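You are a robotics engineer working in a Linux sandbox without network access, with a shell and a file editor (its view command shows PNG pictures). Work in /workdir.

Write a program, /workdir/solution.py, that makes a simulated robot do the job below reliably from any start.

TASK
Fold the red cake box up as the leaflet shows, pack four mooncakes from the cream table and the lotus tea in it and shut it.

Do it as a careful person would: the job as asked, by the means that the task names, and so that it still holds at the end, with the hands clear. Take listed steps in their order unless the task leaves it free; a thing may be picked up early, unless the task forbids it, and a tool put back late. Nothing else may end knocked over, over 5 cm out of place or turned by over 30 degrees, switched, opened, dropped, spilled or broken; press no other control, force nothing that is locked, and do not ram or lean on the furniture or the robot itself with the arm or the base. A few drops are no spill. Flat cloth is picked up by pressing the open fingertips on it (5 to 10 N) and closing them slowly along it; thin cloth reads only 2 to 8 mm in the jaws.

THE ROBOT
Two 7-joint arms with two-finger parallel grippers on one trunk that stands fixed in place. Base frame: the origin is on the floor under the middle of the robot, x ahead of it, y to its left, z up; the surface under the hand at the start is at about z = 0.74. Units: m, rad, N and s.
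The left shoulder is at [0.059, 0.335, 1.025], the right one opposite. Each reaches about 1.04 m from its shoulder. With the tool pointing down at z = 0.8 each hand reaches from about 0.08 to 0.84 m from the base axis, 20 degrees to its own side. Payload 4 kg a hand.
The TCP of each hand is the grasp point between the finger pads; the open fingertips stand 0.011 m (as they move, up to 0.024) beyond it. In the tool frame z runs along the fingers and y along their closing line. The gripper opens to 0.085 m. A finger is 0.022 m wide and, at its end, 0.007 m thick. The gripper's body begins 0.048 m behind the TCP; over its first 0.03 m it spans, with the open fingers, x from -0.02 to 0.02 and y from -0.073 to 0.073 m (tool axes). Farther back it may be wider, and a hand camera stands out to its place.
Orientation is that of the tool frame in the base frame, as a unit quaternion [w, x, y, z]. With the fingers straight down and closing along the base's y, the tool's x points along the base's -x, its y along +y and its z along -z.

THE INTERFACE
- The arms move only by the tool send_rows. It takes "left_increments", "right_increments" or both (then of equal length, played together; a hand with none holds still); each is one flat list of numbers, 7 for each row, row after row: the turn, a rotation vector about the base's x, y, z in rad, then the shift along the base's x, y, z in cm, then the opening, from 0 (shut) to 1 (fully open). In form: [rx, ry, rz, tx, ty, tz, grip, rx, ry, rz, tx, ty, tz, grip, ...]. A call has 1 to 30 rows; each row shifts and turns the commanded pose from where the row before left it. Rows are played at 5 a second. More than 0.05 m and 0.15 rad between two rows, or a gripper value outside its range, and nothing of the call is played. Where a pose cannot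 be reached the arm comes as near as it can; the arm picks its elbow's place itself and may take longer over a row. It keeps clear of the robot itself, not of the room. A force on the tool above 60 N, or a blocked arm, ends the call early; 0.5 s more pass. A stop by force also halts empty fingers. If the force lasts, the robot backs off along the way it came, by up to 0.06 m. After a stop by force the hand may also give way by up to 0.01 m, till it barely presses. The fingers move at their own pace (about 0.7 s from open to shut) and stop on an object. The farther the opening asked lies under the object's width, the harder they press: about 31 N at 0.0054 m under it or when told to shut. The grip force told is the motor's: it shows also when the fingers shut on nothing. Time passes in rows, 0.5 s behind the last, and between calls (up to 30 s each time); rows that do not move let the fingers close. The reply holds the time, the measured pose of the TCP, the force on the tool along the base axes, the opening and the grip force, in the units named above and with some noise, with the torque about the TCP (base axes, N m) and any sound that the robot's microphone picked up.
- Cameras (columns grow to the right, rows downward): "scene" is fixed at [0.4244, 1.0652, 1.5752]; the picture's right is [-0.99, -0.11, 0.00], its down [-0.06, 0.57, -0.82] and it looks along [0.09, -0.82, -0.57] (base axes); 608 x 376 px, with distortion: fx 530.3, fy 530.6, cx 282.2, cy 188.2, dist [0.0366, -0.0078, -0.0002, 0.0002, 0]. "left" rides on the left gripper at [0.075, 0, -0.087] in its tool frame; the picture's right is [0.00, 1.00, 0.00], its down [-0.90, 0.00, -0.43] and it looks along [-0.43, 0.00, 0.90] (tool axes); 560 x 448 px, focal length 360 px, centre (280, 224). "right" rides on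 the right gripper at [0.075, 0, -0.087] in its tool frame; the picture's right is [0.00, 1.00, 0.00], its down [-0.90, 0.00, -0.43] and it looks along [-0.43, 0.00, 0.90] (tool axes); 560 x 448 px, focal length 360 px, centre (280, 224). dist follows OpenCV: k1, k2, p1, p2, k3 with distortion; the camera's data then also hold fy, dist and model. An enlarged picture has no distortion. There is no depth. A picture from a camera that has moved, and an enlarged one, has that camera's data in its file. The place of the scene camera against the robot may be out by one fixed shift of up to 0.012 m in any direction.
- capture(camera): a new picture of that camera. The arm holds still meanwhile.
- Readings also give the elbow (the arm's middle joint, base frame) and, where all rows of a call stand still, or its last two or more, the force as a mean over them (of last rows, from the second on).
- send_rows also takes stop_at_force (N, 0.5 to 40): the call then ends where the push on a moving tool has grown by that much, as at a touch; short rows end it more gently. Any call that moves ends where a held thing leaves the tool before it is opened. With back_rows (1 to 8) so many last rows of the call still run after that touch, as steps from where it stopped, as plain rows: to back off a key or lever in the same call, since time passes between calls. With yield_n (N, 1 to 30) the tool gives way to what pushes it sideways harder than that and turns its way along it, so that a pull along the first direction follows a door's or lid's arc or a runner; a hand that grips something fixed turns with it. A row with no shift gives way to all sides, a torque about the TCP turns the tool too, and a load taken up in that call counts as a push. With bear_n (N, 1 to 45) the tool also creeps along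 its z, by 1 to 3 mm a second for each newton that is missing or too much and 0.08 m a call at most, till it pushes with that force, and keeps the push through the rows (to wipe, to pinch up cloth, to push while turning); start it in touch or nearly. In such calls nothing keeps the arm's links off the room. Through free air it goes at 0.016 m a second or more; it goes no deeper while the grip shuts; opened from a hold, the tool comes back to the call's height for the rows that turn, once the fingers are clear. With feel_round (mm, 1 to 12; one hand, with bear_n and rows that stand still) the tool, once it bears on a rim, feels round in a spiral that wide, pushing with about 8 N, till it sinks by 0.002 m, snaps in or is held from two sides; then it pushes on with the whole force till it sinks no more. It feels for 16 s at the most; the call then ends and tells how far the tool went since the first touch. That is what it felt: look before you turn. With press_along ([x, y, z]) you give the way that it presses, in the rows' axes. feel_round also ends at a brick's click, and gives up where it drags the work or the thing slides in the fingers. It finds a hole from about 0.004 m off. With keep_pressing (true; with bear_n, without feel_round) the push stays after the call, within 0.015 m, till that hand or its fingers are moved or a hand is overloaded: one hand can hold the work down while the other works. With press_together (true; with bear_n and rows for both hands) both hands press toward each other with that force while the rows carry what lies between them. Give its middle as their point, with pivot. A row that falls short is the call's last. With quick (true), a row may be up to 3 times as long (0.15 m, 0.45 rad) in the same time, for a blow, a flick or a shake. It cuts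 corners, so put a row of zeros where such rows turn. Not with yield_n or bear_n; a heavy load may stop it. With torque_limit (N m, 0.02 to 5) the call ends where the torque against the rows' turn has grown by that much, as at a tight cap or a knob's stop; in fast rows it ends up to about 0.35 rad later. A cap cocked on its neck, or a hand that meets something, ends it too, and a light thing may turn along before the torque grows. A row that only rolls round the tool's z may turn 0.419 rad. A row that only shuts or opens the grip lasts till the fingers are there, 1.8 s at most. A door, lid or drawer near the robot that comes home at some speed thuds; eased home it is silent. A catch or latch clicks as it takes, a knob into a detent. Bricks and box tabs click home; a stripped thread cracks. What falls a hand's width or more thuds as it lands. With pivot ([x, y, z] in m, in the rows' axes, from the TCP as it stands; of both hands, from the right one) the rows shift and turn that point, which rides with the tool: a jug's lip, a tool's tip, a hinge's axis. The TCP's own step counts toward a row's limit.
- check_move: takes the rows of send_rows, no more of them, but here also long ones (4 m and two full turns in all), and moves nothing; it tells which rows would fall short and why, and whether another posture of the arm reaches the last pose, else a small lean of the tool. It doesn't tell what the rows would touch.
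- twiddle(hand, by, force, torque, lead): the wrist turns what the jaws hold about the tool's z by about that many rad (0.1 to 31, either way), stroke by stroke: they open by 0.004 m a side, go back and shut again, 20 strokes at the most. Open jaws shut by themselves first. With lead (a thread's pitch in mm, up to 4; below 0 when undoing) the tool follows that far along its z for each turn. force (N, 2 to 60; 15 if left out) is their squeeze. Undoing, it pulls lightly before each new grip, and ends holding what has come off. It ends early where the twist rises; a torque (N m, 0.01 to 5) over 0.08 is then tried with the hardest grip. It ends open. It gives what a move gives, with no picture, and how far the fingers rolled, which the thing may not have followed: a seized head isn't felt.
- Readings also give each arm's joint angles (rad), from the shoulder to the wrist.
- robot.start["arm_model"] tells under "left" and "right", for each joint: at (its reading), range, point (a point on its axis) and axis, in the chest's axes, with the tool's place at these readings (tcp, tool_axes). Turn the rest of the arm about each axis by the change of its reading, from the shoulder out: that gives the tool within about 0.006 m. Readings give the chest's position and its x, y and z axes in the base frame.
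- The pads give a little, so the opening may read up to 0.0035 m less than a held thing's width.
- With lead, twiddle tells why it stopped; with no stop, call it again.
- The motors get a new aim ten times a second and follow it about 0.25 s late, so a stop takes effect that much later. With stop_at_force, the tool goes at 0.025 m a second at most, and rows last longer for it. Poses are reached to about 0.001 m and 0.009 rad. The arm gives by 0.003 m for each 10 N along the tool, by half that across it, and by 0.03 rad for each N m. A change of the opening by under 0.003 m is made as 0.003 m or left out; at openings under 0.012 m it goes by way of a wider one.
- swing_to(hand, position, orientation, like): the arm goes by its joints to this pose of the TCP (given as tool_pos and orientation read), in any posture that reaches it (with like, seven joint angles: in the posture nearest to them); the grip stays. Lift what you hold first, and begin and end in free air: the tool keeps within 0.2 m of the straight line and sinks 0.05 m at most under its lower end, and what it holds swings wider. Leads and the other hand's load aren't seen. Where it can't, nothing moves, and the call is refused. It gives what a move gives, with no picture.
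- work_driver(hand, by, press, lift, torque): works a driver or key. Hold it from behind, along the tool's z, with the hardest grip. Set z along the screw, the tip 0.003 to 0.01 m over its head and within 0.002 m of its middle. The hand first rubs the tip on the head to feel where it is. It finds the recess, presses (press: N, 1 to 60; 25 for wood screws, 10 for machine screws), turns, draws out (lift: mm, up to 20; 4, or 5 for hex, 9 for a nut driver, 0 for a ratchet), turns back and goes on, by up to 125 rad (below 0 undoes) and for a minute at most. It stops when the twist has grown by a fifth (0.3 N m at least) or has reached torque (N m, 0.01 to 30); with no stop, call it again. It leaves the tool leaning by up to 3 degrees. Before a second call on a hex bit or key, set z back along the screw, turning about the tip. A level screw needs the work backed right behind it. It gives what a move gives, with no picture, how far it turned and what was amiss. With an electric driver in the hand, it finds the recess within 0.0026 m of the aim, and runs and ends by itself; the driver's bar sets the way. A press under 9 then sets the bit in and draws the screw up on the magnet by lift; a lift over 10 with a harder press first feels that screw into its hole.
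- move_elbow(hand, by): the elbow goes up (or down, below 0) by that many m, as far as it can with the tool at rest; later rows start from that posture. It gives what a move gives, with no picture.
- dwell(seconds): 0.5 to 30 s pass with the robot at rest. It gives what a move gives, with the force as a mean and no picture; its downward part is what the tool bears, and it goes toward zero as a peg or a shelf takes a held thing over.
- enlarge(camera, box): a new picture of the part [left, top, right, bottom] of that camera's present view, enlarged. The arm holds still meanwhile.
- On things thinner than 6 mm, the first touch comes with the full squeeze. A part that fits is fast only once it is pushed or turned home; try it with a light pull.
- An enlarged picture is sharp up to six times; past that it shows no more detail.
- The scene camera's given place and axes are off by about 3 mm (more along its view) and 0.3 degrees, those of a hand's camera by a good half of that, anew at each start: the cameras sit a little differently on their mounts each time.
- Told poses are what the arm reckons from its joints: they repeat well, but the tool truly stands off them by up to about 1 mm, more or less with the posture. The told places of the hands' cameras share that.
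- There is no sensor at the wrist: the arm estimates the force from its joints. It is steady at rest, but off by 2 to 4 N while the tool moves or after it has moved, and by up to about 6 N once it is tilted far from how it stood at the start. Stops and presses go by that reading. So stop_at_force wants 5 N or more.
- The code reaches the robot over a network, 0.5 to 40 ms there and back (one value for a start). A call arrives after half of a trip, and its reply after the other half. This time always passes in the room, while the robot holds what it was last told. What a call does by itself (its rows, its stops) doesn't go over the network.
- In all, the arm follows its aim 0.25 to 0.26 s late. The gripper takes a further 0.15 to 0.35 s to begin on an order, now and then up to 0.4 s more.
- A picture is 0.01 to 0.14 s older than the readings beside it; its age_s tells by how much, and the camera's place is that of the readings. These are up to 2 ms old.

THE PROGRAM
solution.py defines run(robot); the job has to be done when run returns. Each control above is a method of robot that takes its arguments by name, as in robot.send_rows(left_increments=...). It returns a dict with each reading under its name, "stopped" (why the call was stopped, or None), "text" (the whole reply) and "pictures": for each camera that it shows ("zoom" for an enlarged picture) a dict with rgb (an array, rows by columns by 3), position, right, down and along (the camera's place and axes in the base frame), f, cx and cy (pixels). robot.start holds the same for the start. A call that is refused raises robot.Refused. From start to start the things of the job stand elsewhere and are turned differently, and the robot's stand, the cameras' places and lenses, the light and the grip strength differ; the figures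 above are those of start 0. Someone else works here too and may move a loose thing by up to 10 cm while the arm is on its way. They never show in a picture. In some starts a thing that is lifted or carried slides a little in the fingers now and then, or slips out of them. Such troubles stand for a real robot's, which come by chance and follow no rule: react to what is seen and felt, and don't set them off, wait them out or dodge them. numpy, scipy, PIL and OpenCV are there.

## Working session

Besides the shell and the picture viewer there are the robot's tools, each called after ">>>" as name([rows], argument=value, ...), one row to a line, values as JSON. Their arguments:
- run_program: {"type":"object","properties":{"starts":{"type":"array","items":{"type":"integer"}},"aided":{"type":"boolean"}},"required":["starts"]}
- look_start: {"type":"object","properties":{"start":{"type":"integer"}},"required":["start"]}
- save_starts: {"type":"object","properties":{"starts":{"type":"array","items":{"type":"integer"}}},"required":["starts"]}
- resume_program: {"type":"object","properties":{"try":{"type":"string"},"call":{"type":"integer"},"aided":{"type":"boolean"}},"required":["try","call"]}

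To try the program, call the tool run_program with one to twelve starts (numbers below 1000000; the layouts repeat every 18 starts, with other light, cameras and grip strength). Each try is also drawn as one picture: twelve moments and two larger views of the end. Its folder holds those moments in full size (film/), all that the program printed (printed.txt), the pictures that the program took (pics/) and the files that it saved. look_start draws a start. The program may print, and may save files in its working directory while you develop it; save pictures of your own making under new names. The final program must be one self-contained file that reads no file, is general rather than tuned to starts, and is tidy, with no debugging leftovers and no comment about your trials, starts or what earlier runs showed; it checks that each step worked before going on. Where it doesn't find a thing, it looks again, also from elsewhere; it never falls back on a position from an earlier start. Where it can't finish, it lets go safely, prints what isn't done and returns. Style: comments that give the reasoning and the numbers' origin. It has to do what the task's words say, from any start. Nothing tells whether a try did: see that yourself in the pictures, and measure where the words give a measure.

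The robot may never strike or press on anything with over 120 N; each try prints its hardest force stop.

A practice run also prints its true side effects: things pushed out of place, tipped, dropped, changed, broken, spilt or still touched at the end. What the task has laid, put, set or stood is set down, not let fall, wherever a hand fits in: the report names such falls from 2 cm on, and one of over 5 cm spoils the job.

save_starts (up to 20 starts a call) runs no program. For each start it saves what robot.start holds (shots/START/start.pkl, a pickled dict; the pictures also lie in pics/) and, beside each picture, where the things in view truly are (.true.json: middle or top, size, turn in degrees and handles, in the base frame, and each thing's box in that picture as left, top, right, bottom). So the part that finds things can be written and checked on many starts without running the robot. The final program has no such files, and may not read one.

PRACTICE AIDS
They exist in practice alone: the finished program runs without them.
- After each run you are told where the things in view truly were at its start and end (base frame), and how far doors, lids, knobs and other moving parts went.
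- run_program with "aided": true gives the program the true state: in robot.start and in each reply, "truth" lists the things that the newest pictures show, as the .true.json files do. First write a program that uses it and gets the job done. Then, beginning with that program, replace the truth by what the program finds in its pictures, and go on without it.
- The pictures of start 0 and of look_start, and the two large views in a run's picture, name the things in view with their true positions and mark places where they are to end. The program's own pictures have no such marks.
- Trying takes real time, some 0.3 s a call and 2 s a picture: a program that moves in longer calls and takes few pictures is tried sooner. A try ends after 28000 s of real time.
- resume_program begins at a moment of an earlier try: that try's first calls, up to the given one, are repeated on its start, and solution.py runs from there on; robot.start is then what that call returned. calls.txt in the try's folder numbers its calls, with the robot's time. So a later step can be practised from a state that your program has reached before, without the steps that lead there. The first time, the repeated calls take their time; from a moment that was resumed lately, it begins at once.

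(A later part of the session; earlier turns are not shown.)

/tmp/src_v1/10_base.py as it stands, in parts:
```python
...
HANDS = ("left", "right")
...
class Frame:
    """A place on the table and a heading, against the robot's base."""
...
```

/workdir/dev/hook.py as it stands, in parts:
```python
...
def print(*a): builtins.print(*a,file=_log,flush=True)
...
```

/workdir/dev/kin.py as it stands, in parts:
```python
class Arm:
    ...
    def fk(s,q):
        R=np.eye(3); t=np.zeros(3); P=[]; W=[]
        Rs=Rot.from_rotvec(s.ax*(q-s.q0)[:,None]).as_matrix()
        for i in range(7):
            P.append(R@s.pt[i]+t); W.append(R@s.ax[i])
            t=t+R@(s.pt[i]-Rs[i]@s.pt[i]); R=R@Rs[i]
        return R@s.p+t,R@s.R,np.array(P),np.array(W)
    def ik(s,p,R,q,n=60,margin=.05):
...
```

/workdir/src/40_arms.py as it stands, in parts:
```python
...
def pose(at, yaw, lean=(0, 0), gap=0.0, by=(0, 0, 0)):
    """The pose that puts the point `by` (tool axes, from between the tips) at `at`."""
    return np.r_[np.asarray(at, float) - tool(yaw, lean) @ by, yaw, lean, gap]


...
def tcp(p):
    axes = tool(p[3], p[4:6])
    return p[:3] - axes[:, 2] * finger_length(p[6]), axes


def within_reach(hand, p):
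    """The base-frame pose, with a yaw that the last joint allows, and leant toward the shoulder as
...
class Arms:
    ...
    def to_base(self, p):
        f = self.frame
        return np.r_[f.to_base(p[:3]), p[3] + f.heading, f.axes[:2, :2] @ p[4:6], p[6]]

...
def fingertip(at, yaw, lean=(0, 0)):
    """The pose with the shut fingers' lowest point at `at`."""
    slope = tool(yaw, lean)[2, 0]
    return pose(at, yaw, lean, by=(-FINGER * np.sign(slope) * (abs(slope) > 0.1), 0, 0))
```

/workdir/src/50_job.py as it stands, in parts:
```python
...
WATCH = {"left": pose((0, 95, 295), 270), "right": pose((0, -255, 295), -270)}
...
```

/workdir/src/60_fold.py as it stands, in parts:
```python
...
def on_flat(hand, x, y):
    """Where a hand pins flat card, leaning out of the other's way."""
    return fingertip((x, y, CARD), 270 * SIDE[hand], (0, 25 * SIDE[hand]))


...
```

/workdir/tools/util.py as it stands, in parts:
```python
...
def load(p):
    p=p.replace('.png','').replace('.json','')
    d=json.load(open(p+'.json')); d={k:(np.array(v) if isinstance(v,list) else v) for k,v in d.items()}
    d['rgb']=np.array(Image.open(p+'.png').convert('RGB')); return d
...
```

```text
truly, at the start (base frame, m): red cake box middle [0.483, 0.101, 0.741], turned 144.0 degrees; mooncake middle [0.602, 0.42, 0.753], turned -38.0 degrees; red cake box inside top [0.482, 0.1, 0.743], turned 144.0 degrees; mooncake middle [0.626, -0.343, 0.753], turned -5.0 degrees; mooncake middle [0.53, -0.348, 0.753], turned -8.0 degrees; mooncake middle [0.391, 0.36, 0.753], turned -75.0 degrees; lotus tea middle [0.625, -0.208, 0.754], turned -74.0 degrees; red cake box right front ear middle [0.443, 0.269, 0.741], turned to -0.0 degrees (shut 90.0, open 0.0); red cake box left lid wing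 middle [0.452, -0.147, 0.741], turned to 0.0 degrees (shut 90.0, open 0.0); red cake box front wall middle [0.547, 0.191, 0.741], turned to -0.0 degrees (shut 90.0, open 0.0); red cake box wall top middle [0.564, 0.213, 0.741], turned to -0.0 degrees (shut 90.0, open 0.0); red cake box inner wall middle [0.579, 0.235, 0.741], turned to -0.0 degrees (shut 90.0, open 0.0); red cake box left back ear middle [0.524, -0.064, 0.741], turned to 0.0 degrees (shut 90.0, open 0.0); red cake box right side middle [0.377, 0.178, 0.741], turned to 0.0 degrees (shut 90.0, open 0.0); red cake box lid middle [0.356, -0.074, 0.741], turned to 0.0 degrees (shut 90.0, open 0.0); red cake box back wall middle [0.418, 0.011, 0.741], turned to -0.0 degrees (shut 90.0, open 0.0)
truly, at the end (base frame, m): red cake box middle [0.502, 0.137, 0.741], turned -179.0 degrees; red cake box wall top middle [0.5, 0.22, 0.79], turned to 88.2 degrees (shut 90.0, open 0.0); red cake box lid middle [0.502, 0.132, 0.788], turned to 91.0 degrees (shut 90.0, open 0.0); red cake box inner wall middle [0.5, 0.217, 0.766], turned to 90.9 degrees (shut 90.0, open 0.0); red cake box front wall middle [0.5, 0.224, 0.766], turned to 89.4 degrees (shut 90.0, open 0.0); red cake box right lid wing middle [0.4, 0.133, 0.769], turned to 90.2 degrees (shut 90.0, open 0.0); red cake box left side middle [0.609, 0.139, 0.766], turned to 89.2 degrees (shut 90.0, open 0.0); red cake box right side middle [0.395, 0.135, 0.766], turned to 89.2 degrees (shut 90.0, open 0.0); red cake box back wall middle [0.503, 0.05, 0.766], turned to 90.0 degrees (shut 90.0, open 0.0)
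truly, parts that move: red cake box right front ear turns from 90 (shut) to 0 (open) degrees: -0 at the start, -14.7 to 153.8 on the way, 89.6 at the end; red cake box left lid wing turns from 90 (shut) to 0 (open) degrees: 0 at the start, 0 to 162 on the way, 94.6 at the end; red cake box front wall turns from 90 (shut) to 0 (open) degrees: -0 at the start, -0 to 93.9 on the way, 89.4 at the end; red cake box wall top turns from 90 (shut) to 0 (open) degrees: -0 at the start, -0.4 to 88.4 on the way, 88.2 at the end; red cake box inner wall turns from 90 (shut) to 0 (open) degrees: -0 at the start, -0.2 to 113.5 on the way, 90.9 at the end; red cake box left back ear turns from 90 (shut) to 0 (open) degrees: 0 at the start, -16.4 to 153.3 on the way, 89.6 at the end; red cake box right side turns from 90 (shut) to 0 (open) degrees: 0 at the start, 0 to 141.6 on the way, 89.2 at the end; red cake box lid turns from 90 (shut) to 0 (open) degrees: 0 at the start, -3.4 to 91 on the way, 91 at the end
DONE

start 9: the program ran to its end; ended at 640 s after 354 calls; force stops 0; side effects: none; picture: runs/062_start9/film.png
truly, at the start (base frame, m): red cake box middle [0.546, 0.074, 0.741], turned 157.0 degrees; mooncake middle [0.883, -0.294, 0.753], turned -122.0 degrees; red cake box inside top [0.545, 0.072, 0.743], turned 157.0 degrees; mooncake middle [0.652, 0.337, 0.753], turned -37.0 degrees; mooncake middle [0.418, 0.347, 0.753], turned -81.0 degrees; mooncake middle [0.5, -0.329, 0.753], turned -58.0 degrees; lotus tea middle [0.725, -0.081, 0.754], turned 155.0 degrees; red cake box right front ear middle [0.469, 0.228, 0.741], turned to -0.0 degrees (shut 90.0, open 0.0); red cake box front wall middle [0.589, 0.176, 0.741], turned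 to -0.0 degrees (shut 90.0, open 0.0); red cake box left lid wing middle [0.571, -0.176, 0.741], turned to 0.0 degrees (shut 90.0, open 0.0); red cake box wall top middle [0.599, 0.201, 0.741], turned to -0.0 degrees (shut 90.0, open 0.0); red cake box inner wall middle [0.61, 0.226, 0.741], turned to -0.0 degrees (shut 90.0, open 0.0); red cake box lid flap middle [0.422, -0.219, 0.741], turned to 0.0 degrees (shut 90.0, open 0.0); red cake box lid middle [0.461, -0.126, 0.741], turned to 0.0 degrees (shut 90.0, open 0.0); red cake box right side middle [0.425, 0.124, 0.741], turned to 0.0 degrees (shut 90.0, open 0.0); red cake box left back ear middle [0.623, -0.079, 0.741], turned to 0.0 degrees (shut 90.0, open 0.0)
truly, at the end (base frame, m): red cake box middle [0.559, 0.087, 0.741], turned 178.0 degrees; red cake box inside top [0.558, 0.085, 0.743], turned 178.0 degrees; red cake box wall top middle [0.562, 0.17, 0.79], turned to 87.3 degrees (shut 90.0, open 0.0); red cake box lid middle [0.558, 0.082, 0.788], turned to 90.9 degrees (shut 90.0, open 0.0); red cake box front wall middle [0.562, 0.173, 0.766], turned to 89.4 degrees (shut 90.0, open 0.0); red cake box right lid wing middle [0.456, 0.089, 0.769], turned to 88.8 degrees (shut 90.0, open 0.0); red cake box right side middle [0.452, 0.091, 0.766], turned to 89.4 degrees (shut 90.0, open 0.0); red cake box left side middle [0.665, 0.082, 0.766], turned to 89.3 degrees (shut 90.0, open 0.0); red cake box back wall middle [0.555, 0.0, 0.766], turned to 90.3 degrees (shut 90.0, open 0.0); box leaflet middle [0.91, 0.11, 0.873], turned -92.0 degrees
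truly, parts that move: red cake box right front ear turns from 90 (shut) to 0 (open) degrees: -0 at the start, -17.4 to 151.7 on the way, 89.6 at the end; red cake box front wall turns from 90 (shut) to 0 (open) degrees: -0 at the start, -0 to 93.2 on the way, 89.4 at the end; red cake box left lid wing turns from 90 (shut) to 0 (open) degrees: 0 at the start, 0 to 160.2 on the way, 93.7 at the end; red cake box wall top turns from 90 (shut) to 0 (open) degrees: -0 at the start, -0.1 to 97.4 on the way, 87.3 at the end; red cake box inner wall turns from 90 (shut) to 0 (open) degrees: -0 at the start, -0 to 109.4 on the way, 91.8 at the end; red cake box lid flap turns from 90 (shut) to 0 (open) degrees: 0 at the start, 0 to 119.3 on the way, 89.4 at the end; red cake box lid turns from 90 (shut) to 0 (open) degrees: 0 at the start, -6.6 to 90.9 on the way, 90.9 at the end; red cake box right side turns from 90 (shut) to 0 (open) degrees: 0 at the start, 0 to 142.4 on the way, 89.4 at the end
DONE

start 10: the program ran to its end; ended at 447 s after 238 calls; force stops 0; side effects: none; picture: runs/062_start10/film.png
truly, at the start (base frame, m): red cake box middle [0.572, 0.063, 0.741], turned -167.0 degrees; mooncake middle [0.693, 0.317, 0.753], turned -49.0 degrees; red cake box inside top [0.572, 0.061, 0.743], turned -167.0 degrees; mooncake middle [0.424, 0.387, 0.753], turned -90.0 degrees; mooncake middle [0.677, -0.285, 0.753], turned -114.0 degrees; mooncake middle [0.647, -0.401, 0.753], turned -69.0 degrees; lotus tea middle [0.849, -0.235, 0.754], turned 6.0 degrees; red cake box wall top middle [0.541, 0.198, 0.741], turned to -0.0 degrees (shut 90.0, open 0.0); red cake box inner wall middle [0.536, 0.224, 0.741], turned to -0.0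 degrees (shut 90.0, open 0.0); red cake box front wall middle [0.547, 0.171, 0.741], turned to -0.0 degrees (shut 90.0, open 0.0); red cake box right front ear middle [0.42, 0.144, 0.741], turned to -0.0 degrees (shut 90.0, open 0.0); red cake box right lid wing middle [0.502, -0.178, 0.741], turned to 0.0 degrees (shut 90.0, open 0.0); red cake box left front ear middle [0.674, 0.201, 0.741], turned to -0.0 degrees (shut 90.0, open 0.0); red cake box right side middle [0.444, 0.034, 0.741], turned to 0.0 degrees (shut 90.0, open 0.0); red cake box right back ear middle [0.468, -0.073, 0.741], turned to 0.0 degrees (shut 90.0, open 0.0); red cake box left side middle [0.699, 0.091, 0.741], turned to 0.0 degrees (shut 90.0, open 0.0)
truly, at the end (base frame, m): red cake box middle [0.56, 0.126, 0.742], turned 178.0 degrees; mooncake middle [0.693, 0.317, 0.753], turned -49.0 degrees; red cake box inside top [0.56, 0.124, 0.743], turned 178.0 degrees; mooncake middle [0.424, 0.387, 0.753], turned -90.0 degrees; mooncake middle [0.677, -0.285, 0.753], turned -114.0 degrees; mooncake middle [0.647, -0.401, 0.753], turned -69.0 degrees; lotus tea middle [0.849, -0.235, 0.754], turned 6.0 degrees; red cake box wall top middle [0.563, 0.209, 0.79], turned to 83.4 degrees (shut 90.0, open 0.0); red cake box inner wall middle [0.563, 0.206, 0.767], turned to 95.7 degrees (shut 90.0, open 0.0); red cake box front wall middle [0.563, 0.213, 0.766], turned to 89.4 degrees (shut 90.0, open 0.0); red cake box right lid wing middle [0.45, -0.089, 0.76], turned to 92.1 degrees (shut 90.0, open 0.0); red cake box lid middle [0.552, -0.09, 0.741], turned to 0.0 degrees (shut 90.0, open 0.0); red cake box lid flap middle [0.548, -0.191, 0.742], turned to 0.1 degrees (shut 90.0, open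 0.0); red cake box right side middle [0.453, 0.13, 0.766], turned to 88.9 degrees (shut 90.0, open 0.0); red cake box left side middle [0.667, 0.122, 0.766], turned to 88.9 degrees (shut 90.0, open 0.0); red cake box left lid wing middle [0.671, -0.098, 0.747], turned to 17.9 degrees (shut 90.0, open 0.0)
truly, parts that move: red cake box wall top turns from 90 (shut) to 0 (open) degrees: -0 at the start, -0.2 to 94.4 on the way, 83.4 at the end; red cake box inner wall turns from 90 (shut) to 0 (open) degrees: -0 at the start, -0.2 to 109.8 on the way, 95.7 at the end; red cake box front wall turns from 90 (shut) to 0 (open) degrees: -0 at the start, -0 to 95 on the way, 89.4 at the end; red cake box right front ear turns from 90 (shut) to 0 (open) degrees: -0 at the start, -17.1 to 151.9 on the way, 89.6 at the end; red cake box right lid wing turns from 90 (shut) to 0 (open) degrees: 0 at the start, 0 to 158 on the way, 92.1 at the end; red cake box left front ear turns from 90 (shut) to 0 (open) degrees: -0 at the start, -21.4 to 150 on the way, 89.6 at the end; red cake box right side turns from 90 (shut) to 0 (open) degrees: 0 at the start, 0 to 142.3 on the way, 88.9 at the end; red cake box right back ear turns from 90 (shut) to 0 (open) degrees: 0 at the start, -17.1 to 158 on the way, 91.9 at the end
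GIVE UP wings and flap the far wing does not stay up

start 11: the program ran to its end; ended at 341 s after 176 calls; force stops 0; side effects: none; picture: runs/062_start11/film.png
truly, at the start (base frame, m): red cake box middle [0.522, 0.049, 0.741], turned -177.0 degrees; mooncake middle [0.542, -0.404, 0.753], turned 138.0 degrees; red cake box inside top [0.522, 0.047, 0.743], turned -177.0 degrees; mooncake middle [0.399, 0.297, 0.753], turned -57.0 degrees; mooncake middle [0.724, -0.328, 0.753], turned -159.0 degrees; mooncake middle [0.555, 0.291, 0.753], turned -59.0 degrees; lotus tea middle [0.767, -0.446, 0.754], turned -152.0 degrees; red cake box front wall middle [0.516, 0.159, 0.741], turned to -0.0 degrees (shut 90.0, open 0.0); red cake box wall top middle [0.515, 0.187, 0.741], turned to -0.0 degrees (shut 90.0, open 0.0); red cake box inner wall middle [0.514, 0.213, 0.741], turned to -0.0 degrees (shut 90.0, open 0.0); red cake box left front ear middle [0.647, 0.168, 0.741], turned to -0.0 degrees (shut 90.0, open 0.0); red cake box left side middle [0.653, 0.055, 0.741], turned to 0.0 degrees (shut 90.0, open 0.0); red cake box right front ear middle [0.386, 0.154, 0.741], turned to -0.0 degrees (shut 90.0, open 0.0); red cake box right side middle [0.392, 0.042, 0.741], turned to 0.0 degrees (shut 90.0, open 0.0); red cake box back wall middle [0.528, -0.062, 0.741], turned to -0.0 degrees (shut 90.0, open 0.0); red cake box left back ear middle [0.658, -0.055, 0.741], turned to 0.0 degrees (shut 90.0, open 0.0)
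truly, at the end (base frame, m): red cake box middle [0.504, 0.042, 0.742], turned -179.0 degrees; mooncake middle [0.542, -0.404, 0.753], turned 138.0 degrees; red cake box inside top [0.504, 0.04, 0.743], turned -179.0 degrees; mooncake middle [0.399, 0.297, 0.753], turned -57.0 degrees; mooncake middle [0.724, -0.328, 0.753], turned -159.0 degrees; mooncake middle [0.556, 0.279, 0.753], turned -59.0 degrees; lotus tea middle [0.767, -0.446, 0.754], turned -152.0 degrees; red cake box wall top middle [0.502, 0.125, 0.79], turned to 85.3 degrees (shut 90.0, open 0.0); red cake box inner wall middle [0.502, 0.122, 0.767], turned to 93.8 degrees (shut 90.0, open 0.0); red cake box front wall middle [0.502, 0.129, 0.766], turned to 89.4 degrees (shut 90.0, open 0.0); red cake box lid middle [0.509, -0.174, 0.741], turned to 0.0 degrees (shut 90.0, open 0.0); red cake box lid flap middle [0.512, -0.275, 0.742], turned to 0.0 degrees (shut 90.0, open 0.0); red cake box right side middle [0.397, 0.039, 0.766], turned to 89.5 degrees (shut 90.0, open 0.0); red cake box left side middle [0.611, 0.044, 0.766], turned to 89.5 degrees (shut 90.0, open 0.0); red cake box left lid wing middle [0.63, -0.175, 0.742], turned to 0.0 degrees (shut 90.0, open 0.0); red cake box right lid wing middle [0.389, -0.18, 0.742], turned to 0.0 degrees (shut 90.0, open 0.0)
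truly, parts that move: red cake box front wall turns from 90 (shut) to 0 (open) degrees: -0 at the start, -0 to 96 on the way, 89.4 at the end; red cake box wall top turns from 90 (shut) to 0 (open) degrees: -0 at the start, -0.1 to 95.5 on the way, 85.3 at the end; red cake box inner wall turns from 90 (shut) to 0 (open) degrees: -0 at the start, -0 to 109.1 on the way, 93.8 at the end; red cake box left front ear turns from 90 (shut) to 0 (open) degrees: -0 at the start, -15.8 to 159.8 on the way, 89.6 at the end; red cake box left side turns from 90 (shut) to 0 (open) degrees: 0 at the start, 0 to 141.8 on the way, 89.5 at the end; red cake box right front ear turns from 90 (shut) to 0 (open) degrees: -0 at the start, -16.9 to 150.8 on the way, 89.6 at the end; red cake box right side turns from 90 (shut) to 0 (open) degrees: 0 at the start, 0 to 142.2 on the way, 89.5 at the end; red cake box back wall turns from 90 (shut) to 0 (open) degrees: -0 at the start, -0.1 to -0 on the way, -0 at the end
GIVE UP wings and flap the near wing does not stay up

start 12: the program ran to its end; ended at 316 s after 167 calls; force stops 0; side effects: none; picture: runs/062_start12/film.png
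truly, at the start (base frame, m): red cake box middle [0.616, 0.074, 0.741], turned -169.0 degrees; mooncake middle [0.595, -0.334, 0.753], turned -174.0 degrees; red cake box inside top [0.616, 0.073, 0.743], turned -169.0 degrees; mooncake middle [0.479, 0.355, 0.753], turned -94.0 degrees; mooncake middle [0.483, -0.37, 0.753], turned -13.0 degrees; mooncake middle [0.397, 0.365, 0.753], turned -112.0 degrees; lotus tea middle [0.682, -0.356, 0.754], turned 97.0 degrees; red cake box right front ear middle [0.467, 0.161, 0.741], turned to -0.0 degrees (shut 90.0, open 0.0); red cake box inner wall middle [0.585, 0.237, 0.741], turned to -0.0 degrees (shut 90.0, open 0.0); red cake box wall top middle [0.59, 0.21, 0.741], turned to -0.0 degrees (shut 90.0, open 0.0); red cake box front wall middle [0.595, 0.183, 0.741], turned to -0.0 degrees (shut 90.0, open 0.0); red cake box right side middle [0.488, 0.05, 0.741], turned to 0.0 degrees (shut 90.0, open 0.0); red cake box right lid wing middle [0.538, -0.163, 0.741], turned to 0.0 degrees (shut 90.0, open 0.0); red cake box left front ear middle [0.723, 0.209, 0.741], turned to -0.0 degrees (shut 90.0, open 0.0); red cake box right back ear middle [0.508, -0.058, 0.741], turned to 0.0 degrees (shut 90.0, open 0.0); red cake box lid middle [0.656, -0.138, 0.741], turned to 0.0 degrees (shut 90.0, open 0.0)
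truly, at the end (base frame, m): red cake box middle [0.51, 0.051, 0.742], turned -178.0 degrees; mooncake middle [0.595, -0.334, 0.753], turned -174.0 degrees; red cake box inside top [0.51, 0.049, 0.743], turned -178.0 degrees; mooncake middle [0.479, 0.355, 0.753], turned -94.0 degrees; mooncake middle [0.483, -0.37, 0.753], turned -13.0 degrees; lotus tea middle [0.682, -0.356, 0.754], turned 97.0 degrees; red cake box wall top middle [0.507, 0.134, 0.79], turned to 86.7 degrees (shut 90.0, open 0.0); red cake box inner wall middle [0.507, 0.131, 0.766], turned to 92.4 degrees (shut 90.0, open 0.0); red cake box front wall middle [0.507, 0.138, 0.766], turned to 89.4 degrees (shut 90.0, open 0.0); red cake box lid middle [0.518, -0.165, 0.741], turned to 0.0 degrees (shut 90.0, open 0.0); red cake box lid flap middle [0.522, -0.266, 0.741], turned to 0.0 degrees (shut 90.0, open 0.0); red cake box right side middle [0.403, 0.047, 0.766], turned to 89.1 degrees (shut 90.0, open 0.0); red cake box left side middle [0.617, 0.055, 0.766], turned to 89.1 degrees (shut 90.0, open 0.0); red cake box right lid wing middle [0.398, -0.173, 0.742], turned to 0.0 degrees (shut 90.0, open 0.0); red cake box left lid wing middle [0.639, -0.164, 0.742], turned to 0.1 degrees (shut 90.0, open 0.0); red cake box right back ear middle [0.433, -0.035, 0.766], turned to 91.3 degrees (shut 90.0, open 0.0)
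truly, parts that move: red cake box right front ear turns from 90 (shut) to 0 (open) degrees: -0 at the start, -18.4 to 151.3 on the way, 89.6 at the end; red cake box inner wall turns from 90 (shut) to 0 (open) degrees: -0 at the start, -0.3 to 109.5 on the way, 92.4 at the end; red cake box wall top turns from 90 (shut) to 0 (open) degrees: -0 at the start, -0.3 to 93.8 on the way, 86.7 at the end; red cake box front wall turns from 90 (shut) to 0 (open) degrees: -0 at the start, -0 to 93.9 on the way, 89.4 at the end; red cake box right side turns from 90 (shut) to 0 (open) degrees: 0 at the start, 0 to 142.7 on the way, 89.1 at the end; red cake box right lid wing turns from 90 (shut) to 0 (open) degrees: 0 at the start, 0 to 0 on the way, 0 at the end; red cake box left front ear turns from 90 (shut) to 0 (open) degrees: -0 at the start, -19.9 to 150.9 on the way, 89.6 at the end; red cake box right back ear turns from 90 (shut) to 0 (open) degrees: 0 at the start, -18.4 to 156.4 on the way, 91.3 at the end
GIVE UP wings and flap the near wing does not stay up

start 16: the program ran to its end; ended at 328 s after 173 calls; force stops 0; side effects: none; picture: runs/062_start16/film.png
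truly, at the start (base frame, m): red cake box middle [0.526, -0.033, 0.741], turned -177.0 degrees; mooncake middle [0.736, -0.302, 0.753], turned 91.0 degrees; red cake box inside top [0.526, -0.035, 0.743], turned -177.0 degrees; mooncake middle [0.427, 0.283, 0.753], turned -94.0 degrees; mooncake middle [0.724, -0.419, 0.753], turned -121.0 degrees; mooncake middle [0.552, 0.256, 0.753], turned -42.0 degrees; lotus tea middle [0.808, -0.228, 0.754], turned -167.0 degrees; red cake box inner wall middle [0.518, 0.131, 0.741], turned to -0.0 degrees (shut 90.0, open 0.0); red cake box wall top middle [0.519, 0.105, 0.741], turned to -0.0 degrees (shut 90.0, open 0.0); red cake box front wall middle [0.52, 0.077, 0.741], turned to -0.0 degrees (shut 90.0, open 0.0); red cake box lid flap middle [0.542, -0.35, 0.741], turned to 0.0 degrees (shut 90.0, open 0.0); red cake box lid middle [0.537, -0.249, 0.741], turned to 0.0 degrees (shut 90.0, open 0.0); red cake box left front ear middle [0.651, 0.085, 0.741], turned to -0.0 degrees (shut 90.0, open 0.0); red cake box left lid wing middle [0.657, -0.247, 0.741], turned to 0.0 degrees (shut 90.0, open 0.0); red cake box right lid wing middle [0.416, -0.259, 0.741], turned to 0.0 degrees (shut 90.0, open 0.0); red cake box back wall middle [0.531, -0.144, 0.741], turned to -0.0 degrees (shut 90.0, open 0.0)
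truly, at the end (base frame, m): red cake box middle [0.553, -0.008, 0.742], turned -179.0 degrees; mooncake middle [0.736, -0.302, 0.753], turned 91.0 degrees; red cake box inside top [0.553, -0.01, 0.743], turned -179.0 degrees; mooncake middle [0.724, -0.419, 0.753], turned -121.0 degrees; mooncake middle [0.634, 0.233, 0.753], turned -42.0 degrees; lotus tea middle [0.808, -0.228, 0.754], turned -167.0 degrees; red cake box wall top middle [0.551, 0.076, 0.79], turned to 87.4 degrees (shut 90.0, open 0.0); red cake box inner wall middle [0.551, 0.072, 0.766], turned to 91.7 degrees (shut 90.0, open 0.0); red cake box front wall middle [0.551, 0.079, 0.766], turned to 89.4 degrees (shut 90.0, open 0.0); red cake box lid middle [0.558, -0.224, 0.741], turned to 0.0 degrees (shut 90.0, open 0.0); red cake box lid flap middle [0.56, -0.325, 0.742], turned to 0.0 degrees (shut 90.0, open 0.0); red cake box right side middle [0.446, -0.01, 0.766], turned to 89.1 degrees (shut 90.0, open 0.0); red cake box left side middle [0.659, -0.005, 0.766], turned to 89.1 degrees (shut 90.0, open 0.0); red cake box left lid wing middle [0.678, -0.224, 0.742], turned to 0.0 degrees (shut 90.0, open 0.0); red cake box right lid wing middle [0.437, -0.23, 0.742], turned to 0.0 degrees (shut 90.0, open 0.0); red cake box back wall middle [0.555, -0.119, 0.742], turned to -0.0 degrees (shut 90.0, open 0.0)
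truly, parts that move: red cake box inner wall turns from 90 (shut) to 0 (open) degrees: -0 at the start, -0.2 to 121.5 on the way, 91.7 at the end; red cake box wall top turns from 90 (shut) to 0 (open) degrees: -0 at the start, -0.3 to 87.5 on the way, 87.4 at the end; red cake box front wall turns from 90 (shut) to 0 (open) degrees: -0 at the start, -0 to 91.5 on the way, 89.4 at the end; red cake box lid flap turns from 90 (shut) to 0 (open) degrees: 0 at the start, 0 to 0 on the way, 0 at the end; red cake box lid turns from 90 (shut) to 0 (open) degrees: 0 at the start, 0 to 0.1 on the way, 0 at the end; red cake box left front ear turns from 90 (shut) to 0 (open) degrees: -0 at the start, -21 to 150.7 on the way, 89.6 at the end; red cake box left lid wing turns from 90 (shut) to 0 (open) degrees: 0 at the start, 0 to 0 on the way, 0 at the end; red cake box right lid wing turns from 90 (shut) to 0 (open) degrees: 0 at the start, 0 to 0 on the way, 0 at the end
GIVE UP wings and flap the near wing does not stay up
```

```bash
cd /workdir; for s in 1 2 10; do echo "#### $s"; sed -n '/^== bears/,$p' runs/062_start$s/log.txt | cut -c1-200 | head -42; done
```

```text
#### 1
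== bears #152 t=291 real 606
   !! #153 t=296.4 ['right hand out of reach, approached as far as the arm can: row 11 (row 11: joint 6, 7 at its end (1 is at the shoulder); short by 0.003 m and 0.052 rad)']
Trouble in fold_panel: a pose was out of reach
look #156 t=300 p22 [511.5  79.   -3. ] err[-0.5  3.   0. ] nw=-4/?
   !! #157 t=305.0 ['right hand out of reach, approached as far as the arm can: row 11 (row 11: joint 6, 7 at its end (1 is at the shoulder); short by 0.003 m and 0.052 rad)']
Trouble in fold_panel: a pose was out of reach
look #160 t=309 p24 [511.   78.7  -3. ] err[-1.   2.7  0. ] nw=-6/?
   !! #161 t=313.1 ['right hand out of reach, approached as far as the arm can: row 11 (row 11: joint 6, 7 at its end (1 is at the shoulder); short by 0.003 m and 0.052 rad)']
Trouble in fold_panel: a pose was out of reach
look #164 t=316 p26 [511.   78.7  -3. ] err[-1.   2.7  0. ] nw=-7/?
   !! #165 t=320.9 ['right hand out of reach, approached as far as the arm can: row 11 (row 11: joint 6, 7 at its end (1 is at the shoulder); short by 0.003 m and 0.052 rad)']
Trouble in fold_panel: a pose was out of reach
look #168 t=325 p28 [511.2  78.7  -3. ] err[-0.8  2.7  0. ] nw=-5/?
GIVE UP wings and flap the near wing does not stay up
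          #168 l [  0.7  94.8 294.4] F[-1.8  0.2  0.7] g0.0/30 r [  -0.5 -255.   295.4] F[-0.7  0.9  0.6] g0.0/30
   peek #169 [ 0.9 -2.7] (0, 0) fw=89 wt=89 iw=90 l=0 f=0 fs=89 fw=0 ns=89 nw=0
left elbow [ 204.   150.9 1378.1] q [ 53.  32.  62.  75. -28.  89. -82.] right elbow [ 291.  -414.1 1366.1] q [ -18.   37.  -70.   76. -146.  -90.   39.]
#### 2
== bears #144 t=281 real 524
   !! #145 t=285.8 ['right hand out of reach, approached as far as the arm can: row 11 (row 11: joint 6, 7 at its end (1 is at the shoulder); short by 0.009 m and 0.157 rad)']
Trouble in fold_panel: a pose was out of reach
look #148 t=289 p22 [511.4  63.7  -1.2] err[-0.6  1.7 -0.2] nw=-7/?
   !! #149 t=293.0 ['right hand out of reach, approached as far as the arm can: row 11 (row 11: joint 6, 7 at its end (1 is at the shoulder); short by 0.01 m and 0.157 rad)']
Trouble in fold_panel: a pose was out of reach
look #152 t=296 p24 [510.9  62.9  -1.2] err[-1.1  0.9 -0.2] nw=-7/?
   !! #153 t=300.1 ['right hand out of reach, approached as far as the arm can: row 11 (row 11: joint 6, 7 at its end (1 is at the shoulder); short by 0.01 m and 0.157 rad)']
Trouble in fold_panel: a pose was out of reach
look #156 t=303 p26 [510.9  63.2  -1.2] err[-1.1  1.2 -0.2] nw=-7/?
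   !! #157 t=307.2 ['right hand out of reach, approached as far as the arm can: row 11 (row 11: joint 6, 7 at its end (1 is at the shoulder); short by 0.01 m and 0.157 rad)']
Trouble in fold_panel: a pose was out of reach
look #160 t=310 p28 [511.4  63.4  -1.2] err[-0.6  1.4 -0.2] nw=-7/?
GIVE UP wings and flap the near wing does not stay up
          #160 l [ -0.7  94.6 296.6] F[ 0.7 -0.2  0.3] g0.0/22 r [  -0.4 -255.3  294.7] F[-1.9 -0.4 -1.3] g0.0/24
   peek #161 [ 0.6 -1.4] (0, 0) fw=89 wt=88 bw=-0 l=0 f=0 fs=89 fw=0 fbe=90 ns=89 nw=0
left elbow [ 195.9  149.  1379. ] q [ 55.  32.  62.  75. -28.  89. -86.] right elbow [ 288.9 -420.2 1366.2] q [ -19.   37.  -69.   75. -146.  -90.   43.]
#### 10
== bears #150 t=287 real 567
   bite [25.9  0.4] [39.2 -0.3] [15.3  2.4] [  31.2 -225.7    6.7] [ 1.2 -1.  35.9]
  first   #160 r [-149.  -240.9   15.1] F[-15.6  -2.   -2. ] g0.0/31
   bite [29.2 -0.3] [40.1 -0.3] [16.2  4.3] [  30.4 -225.7    6.5] [ 2.9 -1.2 35.3]
   over 160 aim 164 is 158.9 [-26.9  12. ] [-1.3  0.4  3.7] [557.4 131.    2.2]
   off [('right', array([-1.8,  3.2,  1. ]))]
look #172 t=330 p22 [555.6 131.    2.1] err[-1.4  1.   0.1] (wt 83) (iw 96) (ns 89) nw=96/92
   bite [32.2 -2. ] [41.2 -0.3] [15.9  0. ] [ -29.4 -225.7    6.5] [-2.8  2.3 37.7]
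  first   #180 r [ 142.2 -243.4   17.1] F[-0.1  0.7 -1.2] g0.0/33
   bite [30.5 -2.8] [39.8 -0.5] [14.6  2. ] [ -30.7 -225.7    6.5] [-3.   1.8 38. ]
   over 160 aim 164 is 166.5 [-26.1   7.8] [ 1.2 -0.1 -1.2] [555.1 130.2   2.1]
look #191 t=371 p24 [557.1 130.7   1.4] err[-1.9  1.7  0.4] (wt 83) (iw 96) fw=-2/? (ns 89)
   off [('right', array([ 1.5, -1.8, -1.4]))]
   bite [32.2 -2. ] [40.1  1.9] [14.3 -0.8] [ -29.1 -225.5    6.8] [-1.   0.  38.5]
  first   #201 r [ 147.  -242.5   19.8] F[ 8.9  1.4 -2.1] g0.0/31
   bite [30. -3.] [38.6  3. ] [13.9  1.9] [ -29.2 -225.5    6.5] [-1.6  0.  38.4]
Trouble in fold_panel: the finger did not find the card's edge
look #208 t=398 p26 [557.9 128.4   0.1] err[-2.1  0.4  0.1] (wt 83) (iw 96) fw=4/? (ns 89)
   bite [30.2 -3. ] [38.8  2.9] [13.8  1.3] [ -30.4 -225.9    6.6] [-2.4  2.7 35.1]
Trouble in fold_panel: the finger did not find the card's edge
look #220 t=420 p28 [557.7 128.5  -0.6] err[-2.3  1.5  0.4] (wt 83) (iw 96) fw=-2/? (ns 89)
   bite [30.2 -3.4] [38.9  1.8] [14.3  1.2] [ -29.9 -225.6    6.6] [-2.5  2.5 36.2]
  first   #229 r [ 144.6 -242.4   18.8] F[ 6.2  1.8 -2.3] g0.0/31
   bite [28.5 -2.6] [37.9  4.3] [15.7  5. ] [ -28.8 -225.6    6.6] [-2.5  1.9 36.6]
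Trouble in fold_panel: the finger did not find the card's edge
look #236 t=446 p30 [558.1 127.2  -1.9] err[-1.9  1.2  0.1] (wt 83) (iw 96) fw=3/? (ns 89)
GIVE UP wings and flap the far wing does not stay up
          #236 l [ -5.5  96.3 296.1] F[ 0.7 -1.1  0.5] g0.0/33 r [   3.8 -252.6  296. ] F[-0.6 -0.4 -0.8] g0.0/33
   peek #237 [ 1.9 -1.1] (0, 0) fw=89 wt=83 iw=96 l=0 f=0 fs=89 fw=18 ns=89 nw=92
left elbow [ 244.8  172.  1368. ] q [ 43.  35.  59.  69. -29.  91. -79.] right elbow [ 238.1 -129.1 1349. ] q [ 50.  39.  60.  63. -33.  94. -90.]
```

```bash
cd /workdir; sed -n '/^== ears/,/^== bears/p' runs/062_start2/log.txt | cut -c1-220; head -c 900 runs/062_start2/calls.txt; for s in 3 5 6 11 12 16; do grep elbow runs/062_start$s/log.txt | cut -c75-; done; grep -h '!!' runs/062_start*/log.txt | sed 's/.*t=[0-9.]* //' | sed 's/[0-9.]\+/N/g' | cut -c1-140 | sort | uniq -c | sort -rn | head -20
```

```text
== ears #81 t=148 real 266
   bite [90.1 -1.4] [99.6 -0.4] [13.6  4.8] [  1.  -43.8   7.2] [-4.8 -1.9 35. ]
  first   #89 l [  0.8 185.5  41.1] F[0.4 9.6 2.2] g0.0/20
   bite [89.7 -1.4] [99.5 -0.5] [14.   4.8] [  1.  -43.9   7.2] [-4.3 -2.2 34.9]
  up      #94 l [ 0.2 89.9 89.6] F[1.6 3.5 1.4] g0.0/20 r [  1.  -43.9   7.2] F[-4.2 -2.2 34.9] g0.0/20
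  bent    #95 l [ 1.2 53.3 58.8] F[-1.7  3.3 14.4] g0.0/20 r [  1.  -43.8   7.2] F[-3.8 -2.  34.5] g0.0/20
look #101 t=192 p16 [509.4  60.2  -1.5] err[-0.6  2.2 -0.5] fw=54/52 (iw 9) fs=82/83 ns=82/83
  roll1   #108 l [46.5 67.7 43. ] F[-0.9  0.7  7.5] g46.0/2 r [  1.  -44.5   7.2] F[-1.6 -1.8 32.4] g0.0/20
  roll2   #109 l [47.3 72.6 16.1] F[-1.7 -2.5  4.4] g28.1/1 r [  1.1 -44.7   7.2] F[-2.  -2.2 33.1] g0.0/20
  push-8  #110 l [47.2 75.7 13.6] F[ 0.2 -4.9  7.7] g21.6/25 r [  1.  -44.7   7.2] F[-2.  -2.1 32.8] g0.0/20
  push-4  #111 l [47.5 77.  13.8] F[-0.4 -8.7  7.4] g19.6/26 r [  1.  -44.6   7.2] F[-1.9 -1.8 32.8] g0.0/20
  push0   #112 l [47.4 77.4 14. ] F[  0.3 -12.8   5.9] g18.8/23 r [  1.  -44.4   7.2] F[-1.7 -1.6 32.6] g0.0/20
  push4   #113 l [46.8 79.4 14. ] F[  0.3 -15.9   6.1] g17.2/18 r [  1.  -43.6   7.3] F[-2.6 -0.7 32.7] g0.0/20
  push8   #114 l [46.1 84.9 14.2] F[  0.8 -13.3   6.7] g9.6/30 r [  1.  -42.2   7.2] F[-0.8  3.6 30.3] g0.0/20
  seat22  #120 l [47.6 84.3 13.7] F[0.2 0.2 7.3] g9.2/30 r [-69.3  84.6  53.9] F[-3.4 -3.4 21.2] g0.0/24
   !! #121 t=233.9 ['heard: click, click']
  slack   #121 l [46.5 84.7  8.3] F[-0.4  1.4 -0.1] g9.2/30 r [-68.9  84.6  52.2] F[-3.4 -2.8 17.1] g0.0/24
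   off [('left', array([ 1.7,  1.4, -1.8]))]
look #127 t=241 p18 [509.7  64.2  -1.2] err[-1.3  2.2 -0.2] fw=93/89 (wt 88) (iw 91) fs=87/89 ns=90/89
== front #127 t=241 real 447
  ear     #133 l [-0.3 80.6 50.1] F[-2.9  0.8 24.6] g0.0/20 r [-74.8 -52.3  23.4] F[ 1.2 -1.8 -2. ] g0.0/24
  ear     #138 l [ 0.  80.6 50.1] F[-2.6  0.7 24.7] g0.0/20 r [ 75.6 -52.8  23. ] F[-1.3 -2.3 -0.8] g0.0/24
look #144 t=281 p20 [510.7  62.9  -1.2] err[-1.3  0.9 -0.2] fs=88/89 fbe=89/? ns=88/89 nbe=92/?
== bears #144 t=281 real 524
1 1.4 s send_rows
2 1.4 s capture
3 1.5 s capture
4 3.2 s send_rows
5 3.3 s capture
6 3.3 s capture
7 9.2 s send_rows
8 9.3 s capture
9 9.3 s capture
10 11.5 s send_rows
11 13.0 s send_rows
12 14.3 s send_rows
13 16.0 s send_rows
14 17.3 s send_rows
15 18.4 s send_rows
16 19.6 s send_rows
17 20.7 s send_rows
18 22.0 s send_rows
19 23.5 s send_rows
20 23.6 s capture
21 23.6 s capture
22 27.8 s send_rows
23 29.3 s send_rows
24 31.0 s send_rows
25 32.0 s send_rows
26 32.7 s send_rows
27 34.4 s send_rows
28 36.1 s send_rows
29 37.2 s send_rows
30 38.0 s send_rows
31 38.7 s send_rows
32 40.8 s send_rows
33 42.0 s send_rows
34 43.7 s send_rows
35 44.6 s send_rows
36 48.4 s send_rows
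37 50.5 s send_rows
38 51.3 s send_rows
39 56.8 s dwell
40 59.1 s send_rows
41 60.4 s send_rows
42 64.8 s send_rows
43 64.8 s capture
44 64.8 s capture
45 70.7 s send_rows
46 72.1 s send_rows
47 73.9 s send_rows
48ight elbow [ 292.  -439.9 1357.9] q [ -23.   38.  -73.   75. -144.  -91.   49.]
ight elbow [ 355.9 -373.  1320.9] q [  -7.   46.  -58.   51. -142.  -98.   57.]
ight elbow [ 320.9 -415.1 1344. ] q [ -16.   41.  -65.   65. -143.  -93.   52.]
ight elbow [ 291.9 -438.1 1359. ] q [ -23.   38.  -73.   76. -144.  -91.   46.]
ight elbow [ 288.9 -425.  1365.2] q [ -20.   37.  -68.   74. -146.  -90.   47.]
100.] right elbow [ 298. -442. 1353.] q [ -23.   39.  -65.   68. -145.  -92.   58.]
     32 ['right hand out of reach, approached as far as the arm can: row N (row N: joint N, N at its end (N is at the shoulder); short by N m and N 
     12 ['heard: click, click']
      9 ['stopped in row N (right hand): the held thing left the tool; the commanded pose is now the measured one']
      3 ['stopped in row N (left hand): the held thing left the tool; the commanded pose is now the measured one']
      1 ['right hand out of reach, approached as far as the arm can: row N (row N: the arm would meet the other arm; short by N m and N rad)']
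```

```bash
cd /workdir; python3 - <<'E'
import pickle,numpy as np
np.set_printoptions(precision=3,suppress=True,linewidth=200)
import glob
f=sorted(glob.glob('shots/*/start.pkl'))[0]; s=pickle.load(open(f,'rb'))
m=s['arm_model']
for h in m:
    print(h); 
    v=m[h]
    if isinstance(v,dict):
        for k,x in v.items(): print(' ',k,x)
    else: print(v)
E
ls tools dev; cat runs/062_start2/pics/0*_right.json | head -c 700
```

```text
left
  at [-0.17925, 0.47229, -0.70284, 1.44775, 0.307, 1.33273, 2.59984]
  range [[-3.05433, 3.05433], [-2.19911, 2.19911], [-3.05433, 3.05433], [0.03491, 2.53073], [-3.05433, 3.05433], [-2.04204, 2.04204], [-3.05433, 3.05433]]
  point [[0.06, 0.33, -0.1284], [0.059, 0.3353, 0.0], [0.1521, 0.3586, 0.1874], [0.2435, 0.3703, 0.3766], [0.4143, 0.2604, 0.3295], [0.5025, 0.2072, 0.3045], [0.5025, 0.2069, 0.1371]]
  axis [[0.0, 0.0, -1.0], [-0.1784, 0.984, 0.0], [0.4476, 0.0811, 0.8905], [0.4304, 0.8534, -0.2941], [0.8329, -0.501, -0.2351], [0.5154, 0.857, -0.0003], [0.0004, -0.0006, -1.0]]
  slides [False, False, False, False, False, False, False]
  tcp [0.5025, 0.2068, -0.005]
  tool_axes [[-1.0, -0.0003, -0.0004], [-0.0003, 1.0, -0.0006], [0.0004, -0.0006, -1.0]]
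right
  at [-0.4283, 0.60161, -0.95173, 1.46102, 0.49445, 1.33204, 2.58501]
  range [[-3.05433, 3.05433], [-2.19911, 2.19911], [-3.05433, 3.05433], [0.03491, 2.53073], [-3.05433, 3.05433], [-2.04204, 2.04204], [-3.05433, 3.05433]]
  point [[0.06, -0.33, -0.1284], [0.0578, -0.3349, 0.0], [0.1634, -0.3901, 0.1734], [0.2694, -0.4345, 0.3498], [0.439, -0.3223, 0.3035], [0.5263, -0.2678, 0.2785], [0.5263, -0.2677, 0.1111]]
  axis [[0.0, 0.0, 1.0], [0.4153, 0.9097, 0.0], [-0.5149, 0.2351, -0.8244], [-0.3698, 0.8067, 0.461], [-0.8251, -0.5132, 0.2362], [-0.5282, 0.8491, -0.0001], [-0.0004, -0.0001, 1.0]]
  slides [False, False, False, False, False, False, False]
  tcp [0.5264, -0.2676, -0.031]
  tool_axes [[-1.0, 0.0001, -0.0004], [0.0001, 1.0, 0.0001], [0.0004, 0.0001, -1.0]]
dev:
crease.py
e1.py
e2.py
e3.py
e4.py
full.py
hook.py
kin.py
lib0.py
lib1.py
m1.py
m2.py
m3.py
p1.py
p2.py
p3.py
s1.py
s2.py
s3.py
s4.py
s5.py
s6.py
s7.py
s8.py
s9.py
survey.py

tools:
ana.py
build.py
log.sh
montage.py
tops.py
util.py
{"position": [0.4115, -0.2402, 1.1319], "right": [0.0026, 1.0, -0.0008], "down": [0.9017, -0.0021, 0.4323], "along": [0.4322, -0.0019, -0.9018], "f": 360.4, "cx": 280.0, "cy": 224.0, "age_s": 0.019}{"position": [0.3436, -0.239, 1.2226], "right": [0.0005, 1.0, 0.0024], "down": [0.9025, -0.0015, 0.4306], "along": [0.4306, 0.002, -0.9025], "f": 360.4, "cx": 280.0, "cy": 224.0, "age_s": 0.028}{"position": [0.5111, -0.24, 1.1902], "right": [-0.0013, 1.0, 0.0048], "down": [0.7036, -0.0024, 0.7106], "along": [0.7106, 0.0043, -0.7036], "f": 360.4, "cx": 280.0, "cy": 224.0, "age_s": 0.028}{"position": [0.4024, -0.2456, 1.1471], "right": [-0.9744, 0.2244, 0.0001], "down": [0.2026, 0.8797, 0.43], "alon
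```

```bash
cd /workdir; for s in 2 1 10 4; do echo "## $s"; a=$(grep -o 'push[0-9-]* *#[0-9]*' runs/062_start$s/log.txt | tail -1 | grep -o '[0-9]*$'); awk -v a=$a '$1>=a && $1<a+34 {if(p) printf "%s:%.1f%s ", $1, $2-p, ($4=="send_rows"?"":substr($4,1,1)); p=$2}' runs/062_start$s/calls.txt; echo; grep -E 'seat|slack|== front|== bears' runs/062_start$s/log.txt | cut -c1-16 | tr '\n' ' '; echo; done; cat dev/kin.py
```

```text
## 2
115:1.1 116:2.5 117:2.6 118:1.5 119:1.3 120:0.8 121:2.9 122:2.0 123:1.7 124:2.6 125:0.8 126:0.0c 127:0.1c 128:3.5 129:1.5 130:1.4 131:0.7 132:2.1 133:4.4 134:5.5d 135:2.3 136:1.6 137:2.1 138:4.4 139:5.5d 140:2.1 141:1.0 142:2.0 143:0.0c 144:0.1c 145:4.5 146:3.0 147:0.0c 
  seat22  #120 l   slack   #121 l == front #127 t= == bears #144 t= 
## 1
117:1.2 118:2.5 119:2.7 120:1.5 121:1.3 122:0.7 123:2.7 124:1.3 125:1.5 126:0.7 127:0.7 128:0.8 129:2.1 130:1.9 131:1.8 132:2.0 133:0.0c 134:0.0c 135:3.5 136:2.2 137:1.3 138:0.8 139:0.7 140:2.1 141:4.5 142:5.5d 143:2.9 144:1.7 145:2.1 146:4.4 147:5.5d 148:2.1 149:1.1 
  seat22  #122 l   slack   #123 l   seat33  #128 l   slack   #129 l == front #134 t= == bears #152 t= 
## 10
119:1.1 120:2.2 121:2.6 122:1.5 123:1.3 124:1.0 125:2.5 126:2.1 127:2.3 128:1.6 129:1.9 130:0.7 131:0.0c 132:0.0c 133:3.6 134:1.4 135:1.4 136:0.7 137:0.7 138:2.9 139:4.3 140:5.5d 141:2.3 142:1.7 143:2.1 144:4.3 145:5.5d 146:2.3 147:0.9 148:2.5 149:0.0c 150:0.1c 151:6.1 
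  seat22  #124 l   slack   #125 l == front #132 t= == bears #150 t= 
## 4
118:1.1 119:2.1 120:1.9 121:1.4 122:1.3 123:0.9 124:2.6 125:2.7 126:1.5 127:1.8 128:0.8 129:0.0c 130:0.0c 131:2.9 132:1.5 133:1.3 134:0.7 135:2.1 136:4.4 137:5.5d 138:2.2 139:1.8 140:2.2 141:4.4 142:5.5d 143:2.1 144:0.9 145:2.5 146:1.5 147:0.0c 148:0.0c 149:5.7 150:1.4 
  seat22  #123 l   slack   #124 l == front #130 t= == bears #148 t= 
class Arm:
    def __init__(s,start,h):
        m=start['arm_model'][h]; s.q0=np.array(m['at']); s.lim=np.array(m['range']); A=np.array(start['chest axes']).T
        c=np.array(start['chest position'])
        s.pt=(np.array(m['point'])@A.T+c)*1000; s.ax=np.array(m['axis'])@A.T; s.ax/=np.linalg.norm(s.ax,axis=1)[:,None]
        s.p=(A@np.array(m['tcp'])+c)*1000; s.R=A@np.array(m['tool_axes']).T
    def fk(s,q):
        R=np.eye(3); t=np.zeros(3); P=[]; W=[]
        Rs=Rot.from_rotvec(s.ax*(q-s.q0)[:,None]).as_matrix()
        for i in range(7):
            P.append(R@s.pt[i]+t); W.append(R@s.ax[i])
            t=t+R@(s.pt[i]-Rs[i]@s.pt[i]); R=R@Rs[i]
        return R@s.p+t,R@s.R,np.array(P),np.array(W)
    def ik(s,p,R,q,n=60,margin=.05):
        q=np.array(q,float)
        for _ in range(n):
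            p1,R1,P,W=s.fk(q)
            e=np.r_[(p-p1)/300,Rot.from_matrix(R@R1.T).as_rotvec()]
            if np.linalg.norm(e)<1e-3: return q
            J=np.r_[np.cross(W,p1-P).T/300,W.T]
            free=np.ones(7)
            for _ in range(2):
                Jf=J*free; d=Jf.T@np.linalg.solve(Jf@Jf.T+2e-3*np.eye(6),e)
                hit=((q<=s.lim[:,0]+margin)&(d<0))|((q>=s.lim[:,1]-margin)&(d>0))
                if not hit.any(): break
                free[hit]=0
            q=np.clip(q+d*min(1,.4/np.abs(d).max()),s.lim[:,0]+margin,s.lim[:,1]-margin)
        return None
```

```bash
cd /workdir; cat > tools/wrist.py <<'E'
import pickle,glob,sys,numpy as np
from scipy.spatial.transform import Rotation as Rot
exec(''.join(open(f).read() for f in sorted(glob.glob('/workdir/src/*.py')))); exec(open('/workdir/dev/kin.py').read())
np.set_printoptions(precision=0,suppress=True,linewidth=200)
S=pickle.load(open(sorted(glob.glob('/workdir/shots/*/start.pkl'))[0],'rb')); A={h:Arm(S,h) for h in HANDS}
def track(h,q,F,poses):
    q=np.radians(q); last=poses[0]
    for p in poses:
        for k in np.linspace(0,1,12)[1:]:
            x=last+(p-last)*k; b=within_reach(h,np.r_[F.to_base(x[:3]),x[3]+F.heading,x[4:]]); t,R=tcp(b)
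            r=A[h].ik(t,R,q)
            if r is None: print('fail'); break
            q=r
        last=p; print(p,np.degrees(q),A[h].fk(q)[2][3])
if __name__=='__main__':
  for x in (510,580):
    F=Frame(x,63,0)
    track('right',[-19,37,-69,75,34,90,-137],F,[WATCH['right'],on_flat('right',0,-55),pose((-70,-30,85),-270,(-30,-20)),fingertip((-70,84,83),-270,(-30,-5)),fingertip((-70,84,40),-270,(-30,-5)),pose((-70,-60,110),-270,(-20,-15)),WATCH['right']]); print()
E
python3 tools/wrist.py
```

```text
[   0. -255.  295. -270.    0.    0.    0.] [ -19.   37.  -69.   75.   35.   90. -135.] [ 294. -420. 1363.]
[  -0.  -45.    8. -270.    0.  -25.    0.] [  -7.   64.  -57.   95.   50.   34. -154.] [ 433. -381. 1213.]
[ -70.  -30.   85. -270.  -30.  -20.    0.] [  72.   33.   30.  128.   26.  -14. -168.] [ 139. -111. 1376.]
[ -70.   84.   83. -270.  -30.   -5.    0.] [  79.   43.   23.   95.   20.   27. -171.] [ 122.  -47. 1331.]
[ -70.   84.   40. -270.  -30.   -5.    0.] [  80.   48.   25.   96.   19.   22. -172.] [ 122.  -22. 1305.]
[ -70.  -60.  110. -270.  -20.  -15.    0.] [  41.   25.   -2.  118.   17.   12. -149.] [ 199. -217. 1406.]
[   0. -255.  295. -270.    0.    0.    0.] [   7.   23.  -16.   76.    6.   82. -112.] [ 224. -316. 1412.]

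[   0. -255.  295. -270.    0.    0.    0.] [ -11.   45.  -65.   59.   40.   97. -130.] [ 344. -396. 1329.]
[  -0.  -45.    8. -270.    0.  -25.    0.] [  -7.   70.  -61.   80.   48.   45. -144.] [ 451. -383. 1171.]
[ -70.  -30.   85. -270.  -30.  -20.    0.] [  56.   35.   20.  119.   37.  -10. -171.] [ 202. -132. 1368.]
[ -70.   84.   83. -270.  -30.   -5.    0.] [  64.   45.   11.   87.   29.   30. -171.] [ 195.  -62. 1320.]
[ -70.   84.   40. -270.  -30.   -5.    0.] [  66.   50.   15.   89.   28.   25. -172.] [ 194.  -37. 1296.]
[ -70.  -60.  110. -270.  -20.  -15.    0.] [  27.   31.  -13.  108.   22.   17. -146.] [ 254. -236. 1386.]
[   0. -255.  295. -270.    0.    0.    0.] [   3.   34.  -24.   59.   13.   89. -113.] [ 294. -323. 1374.]
```

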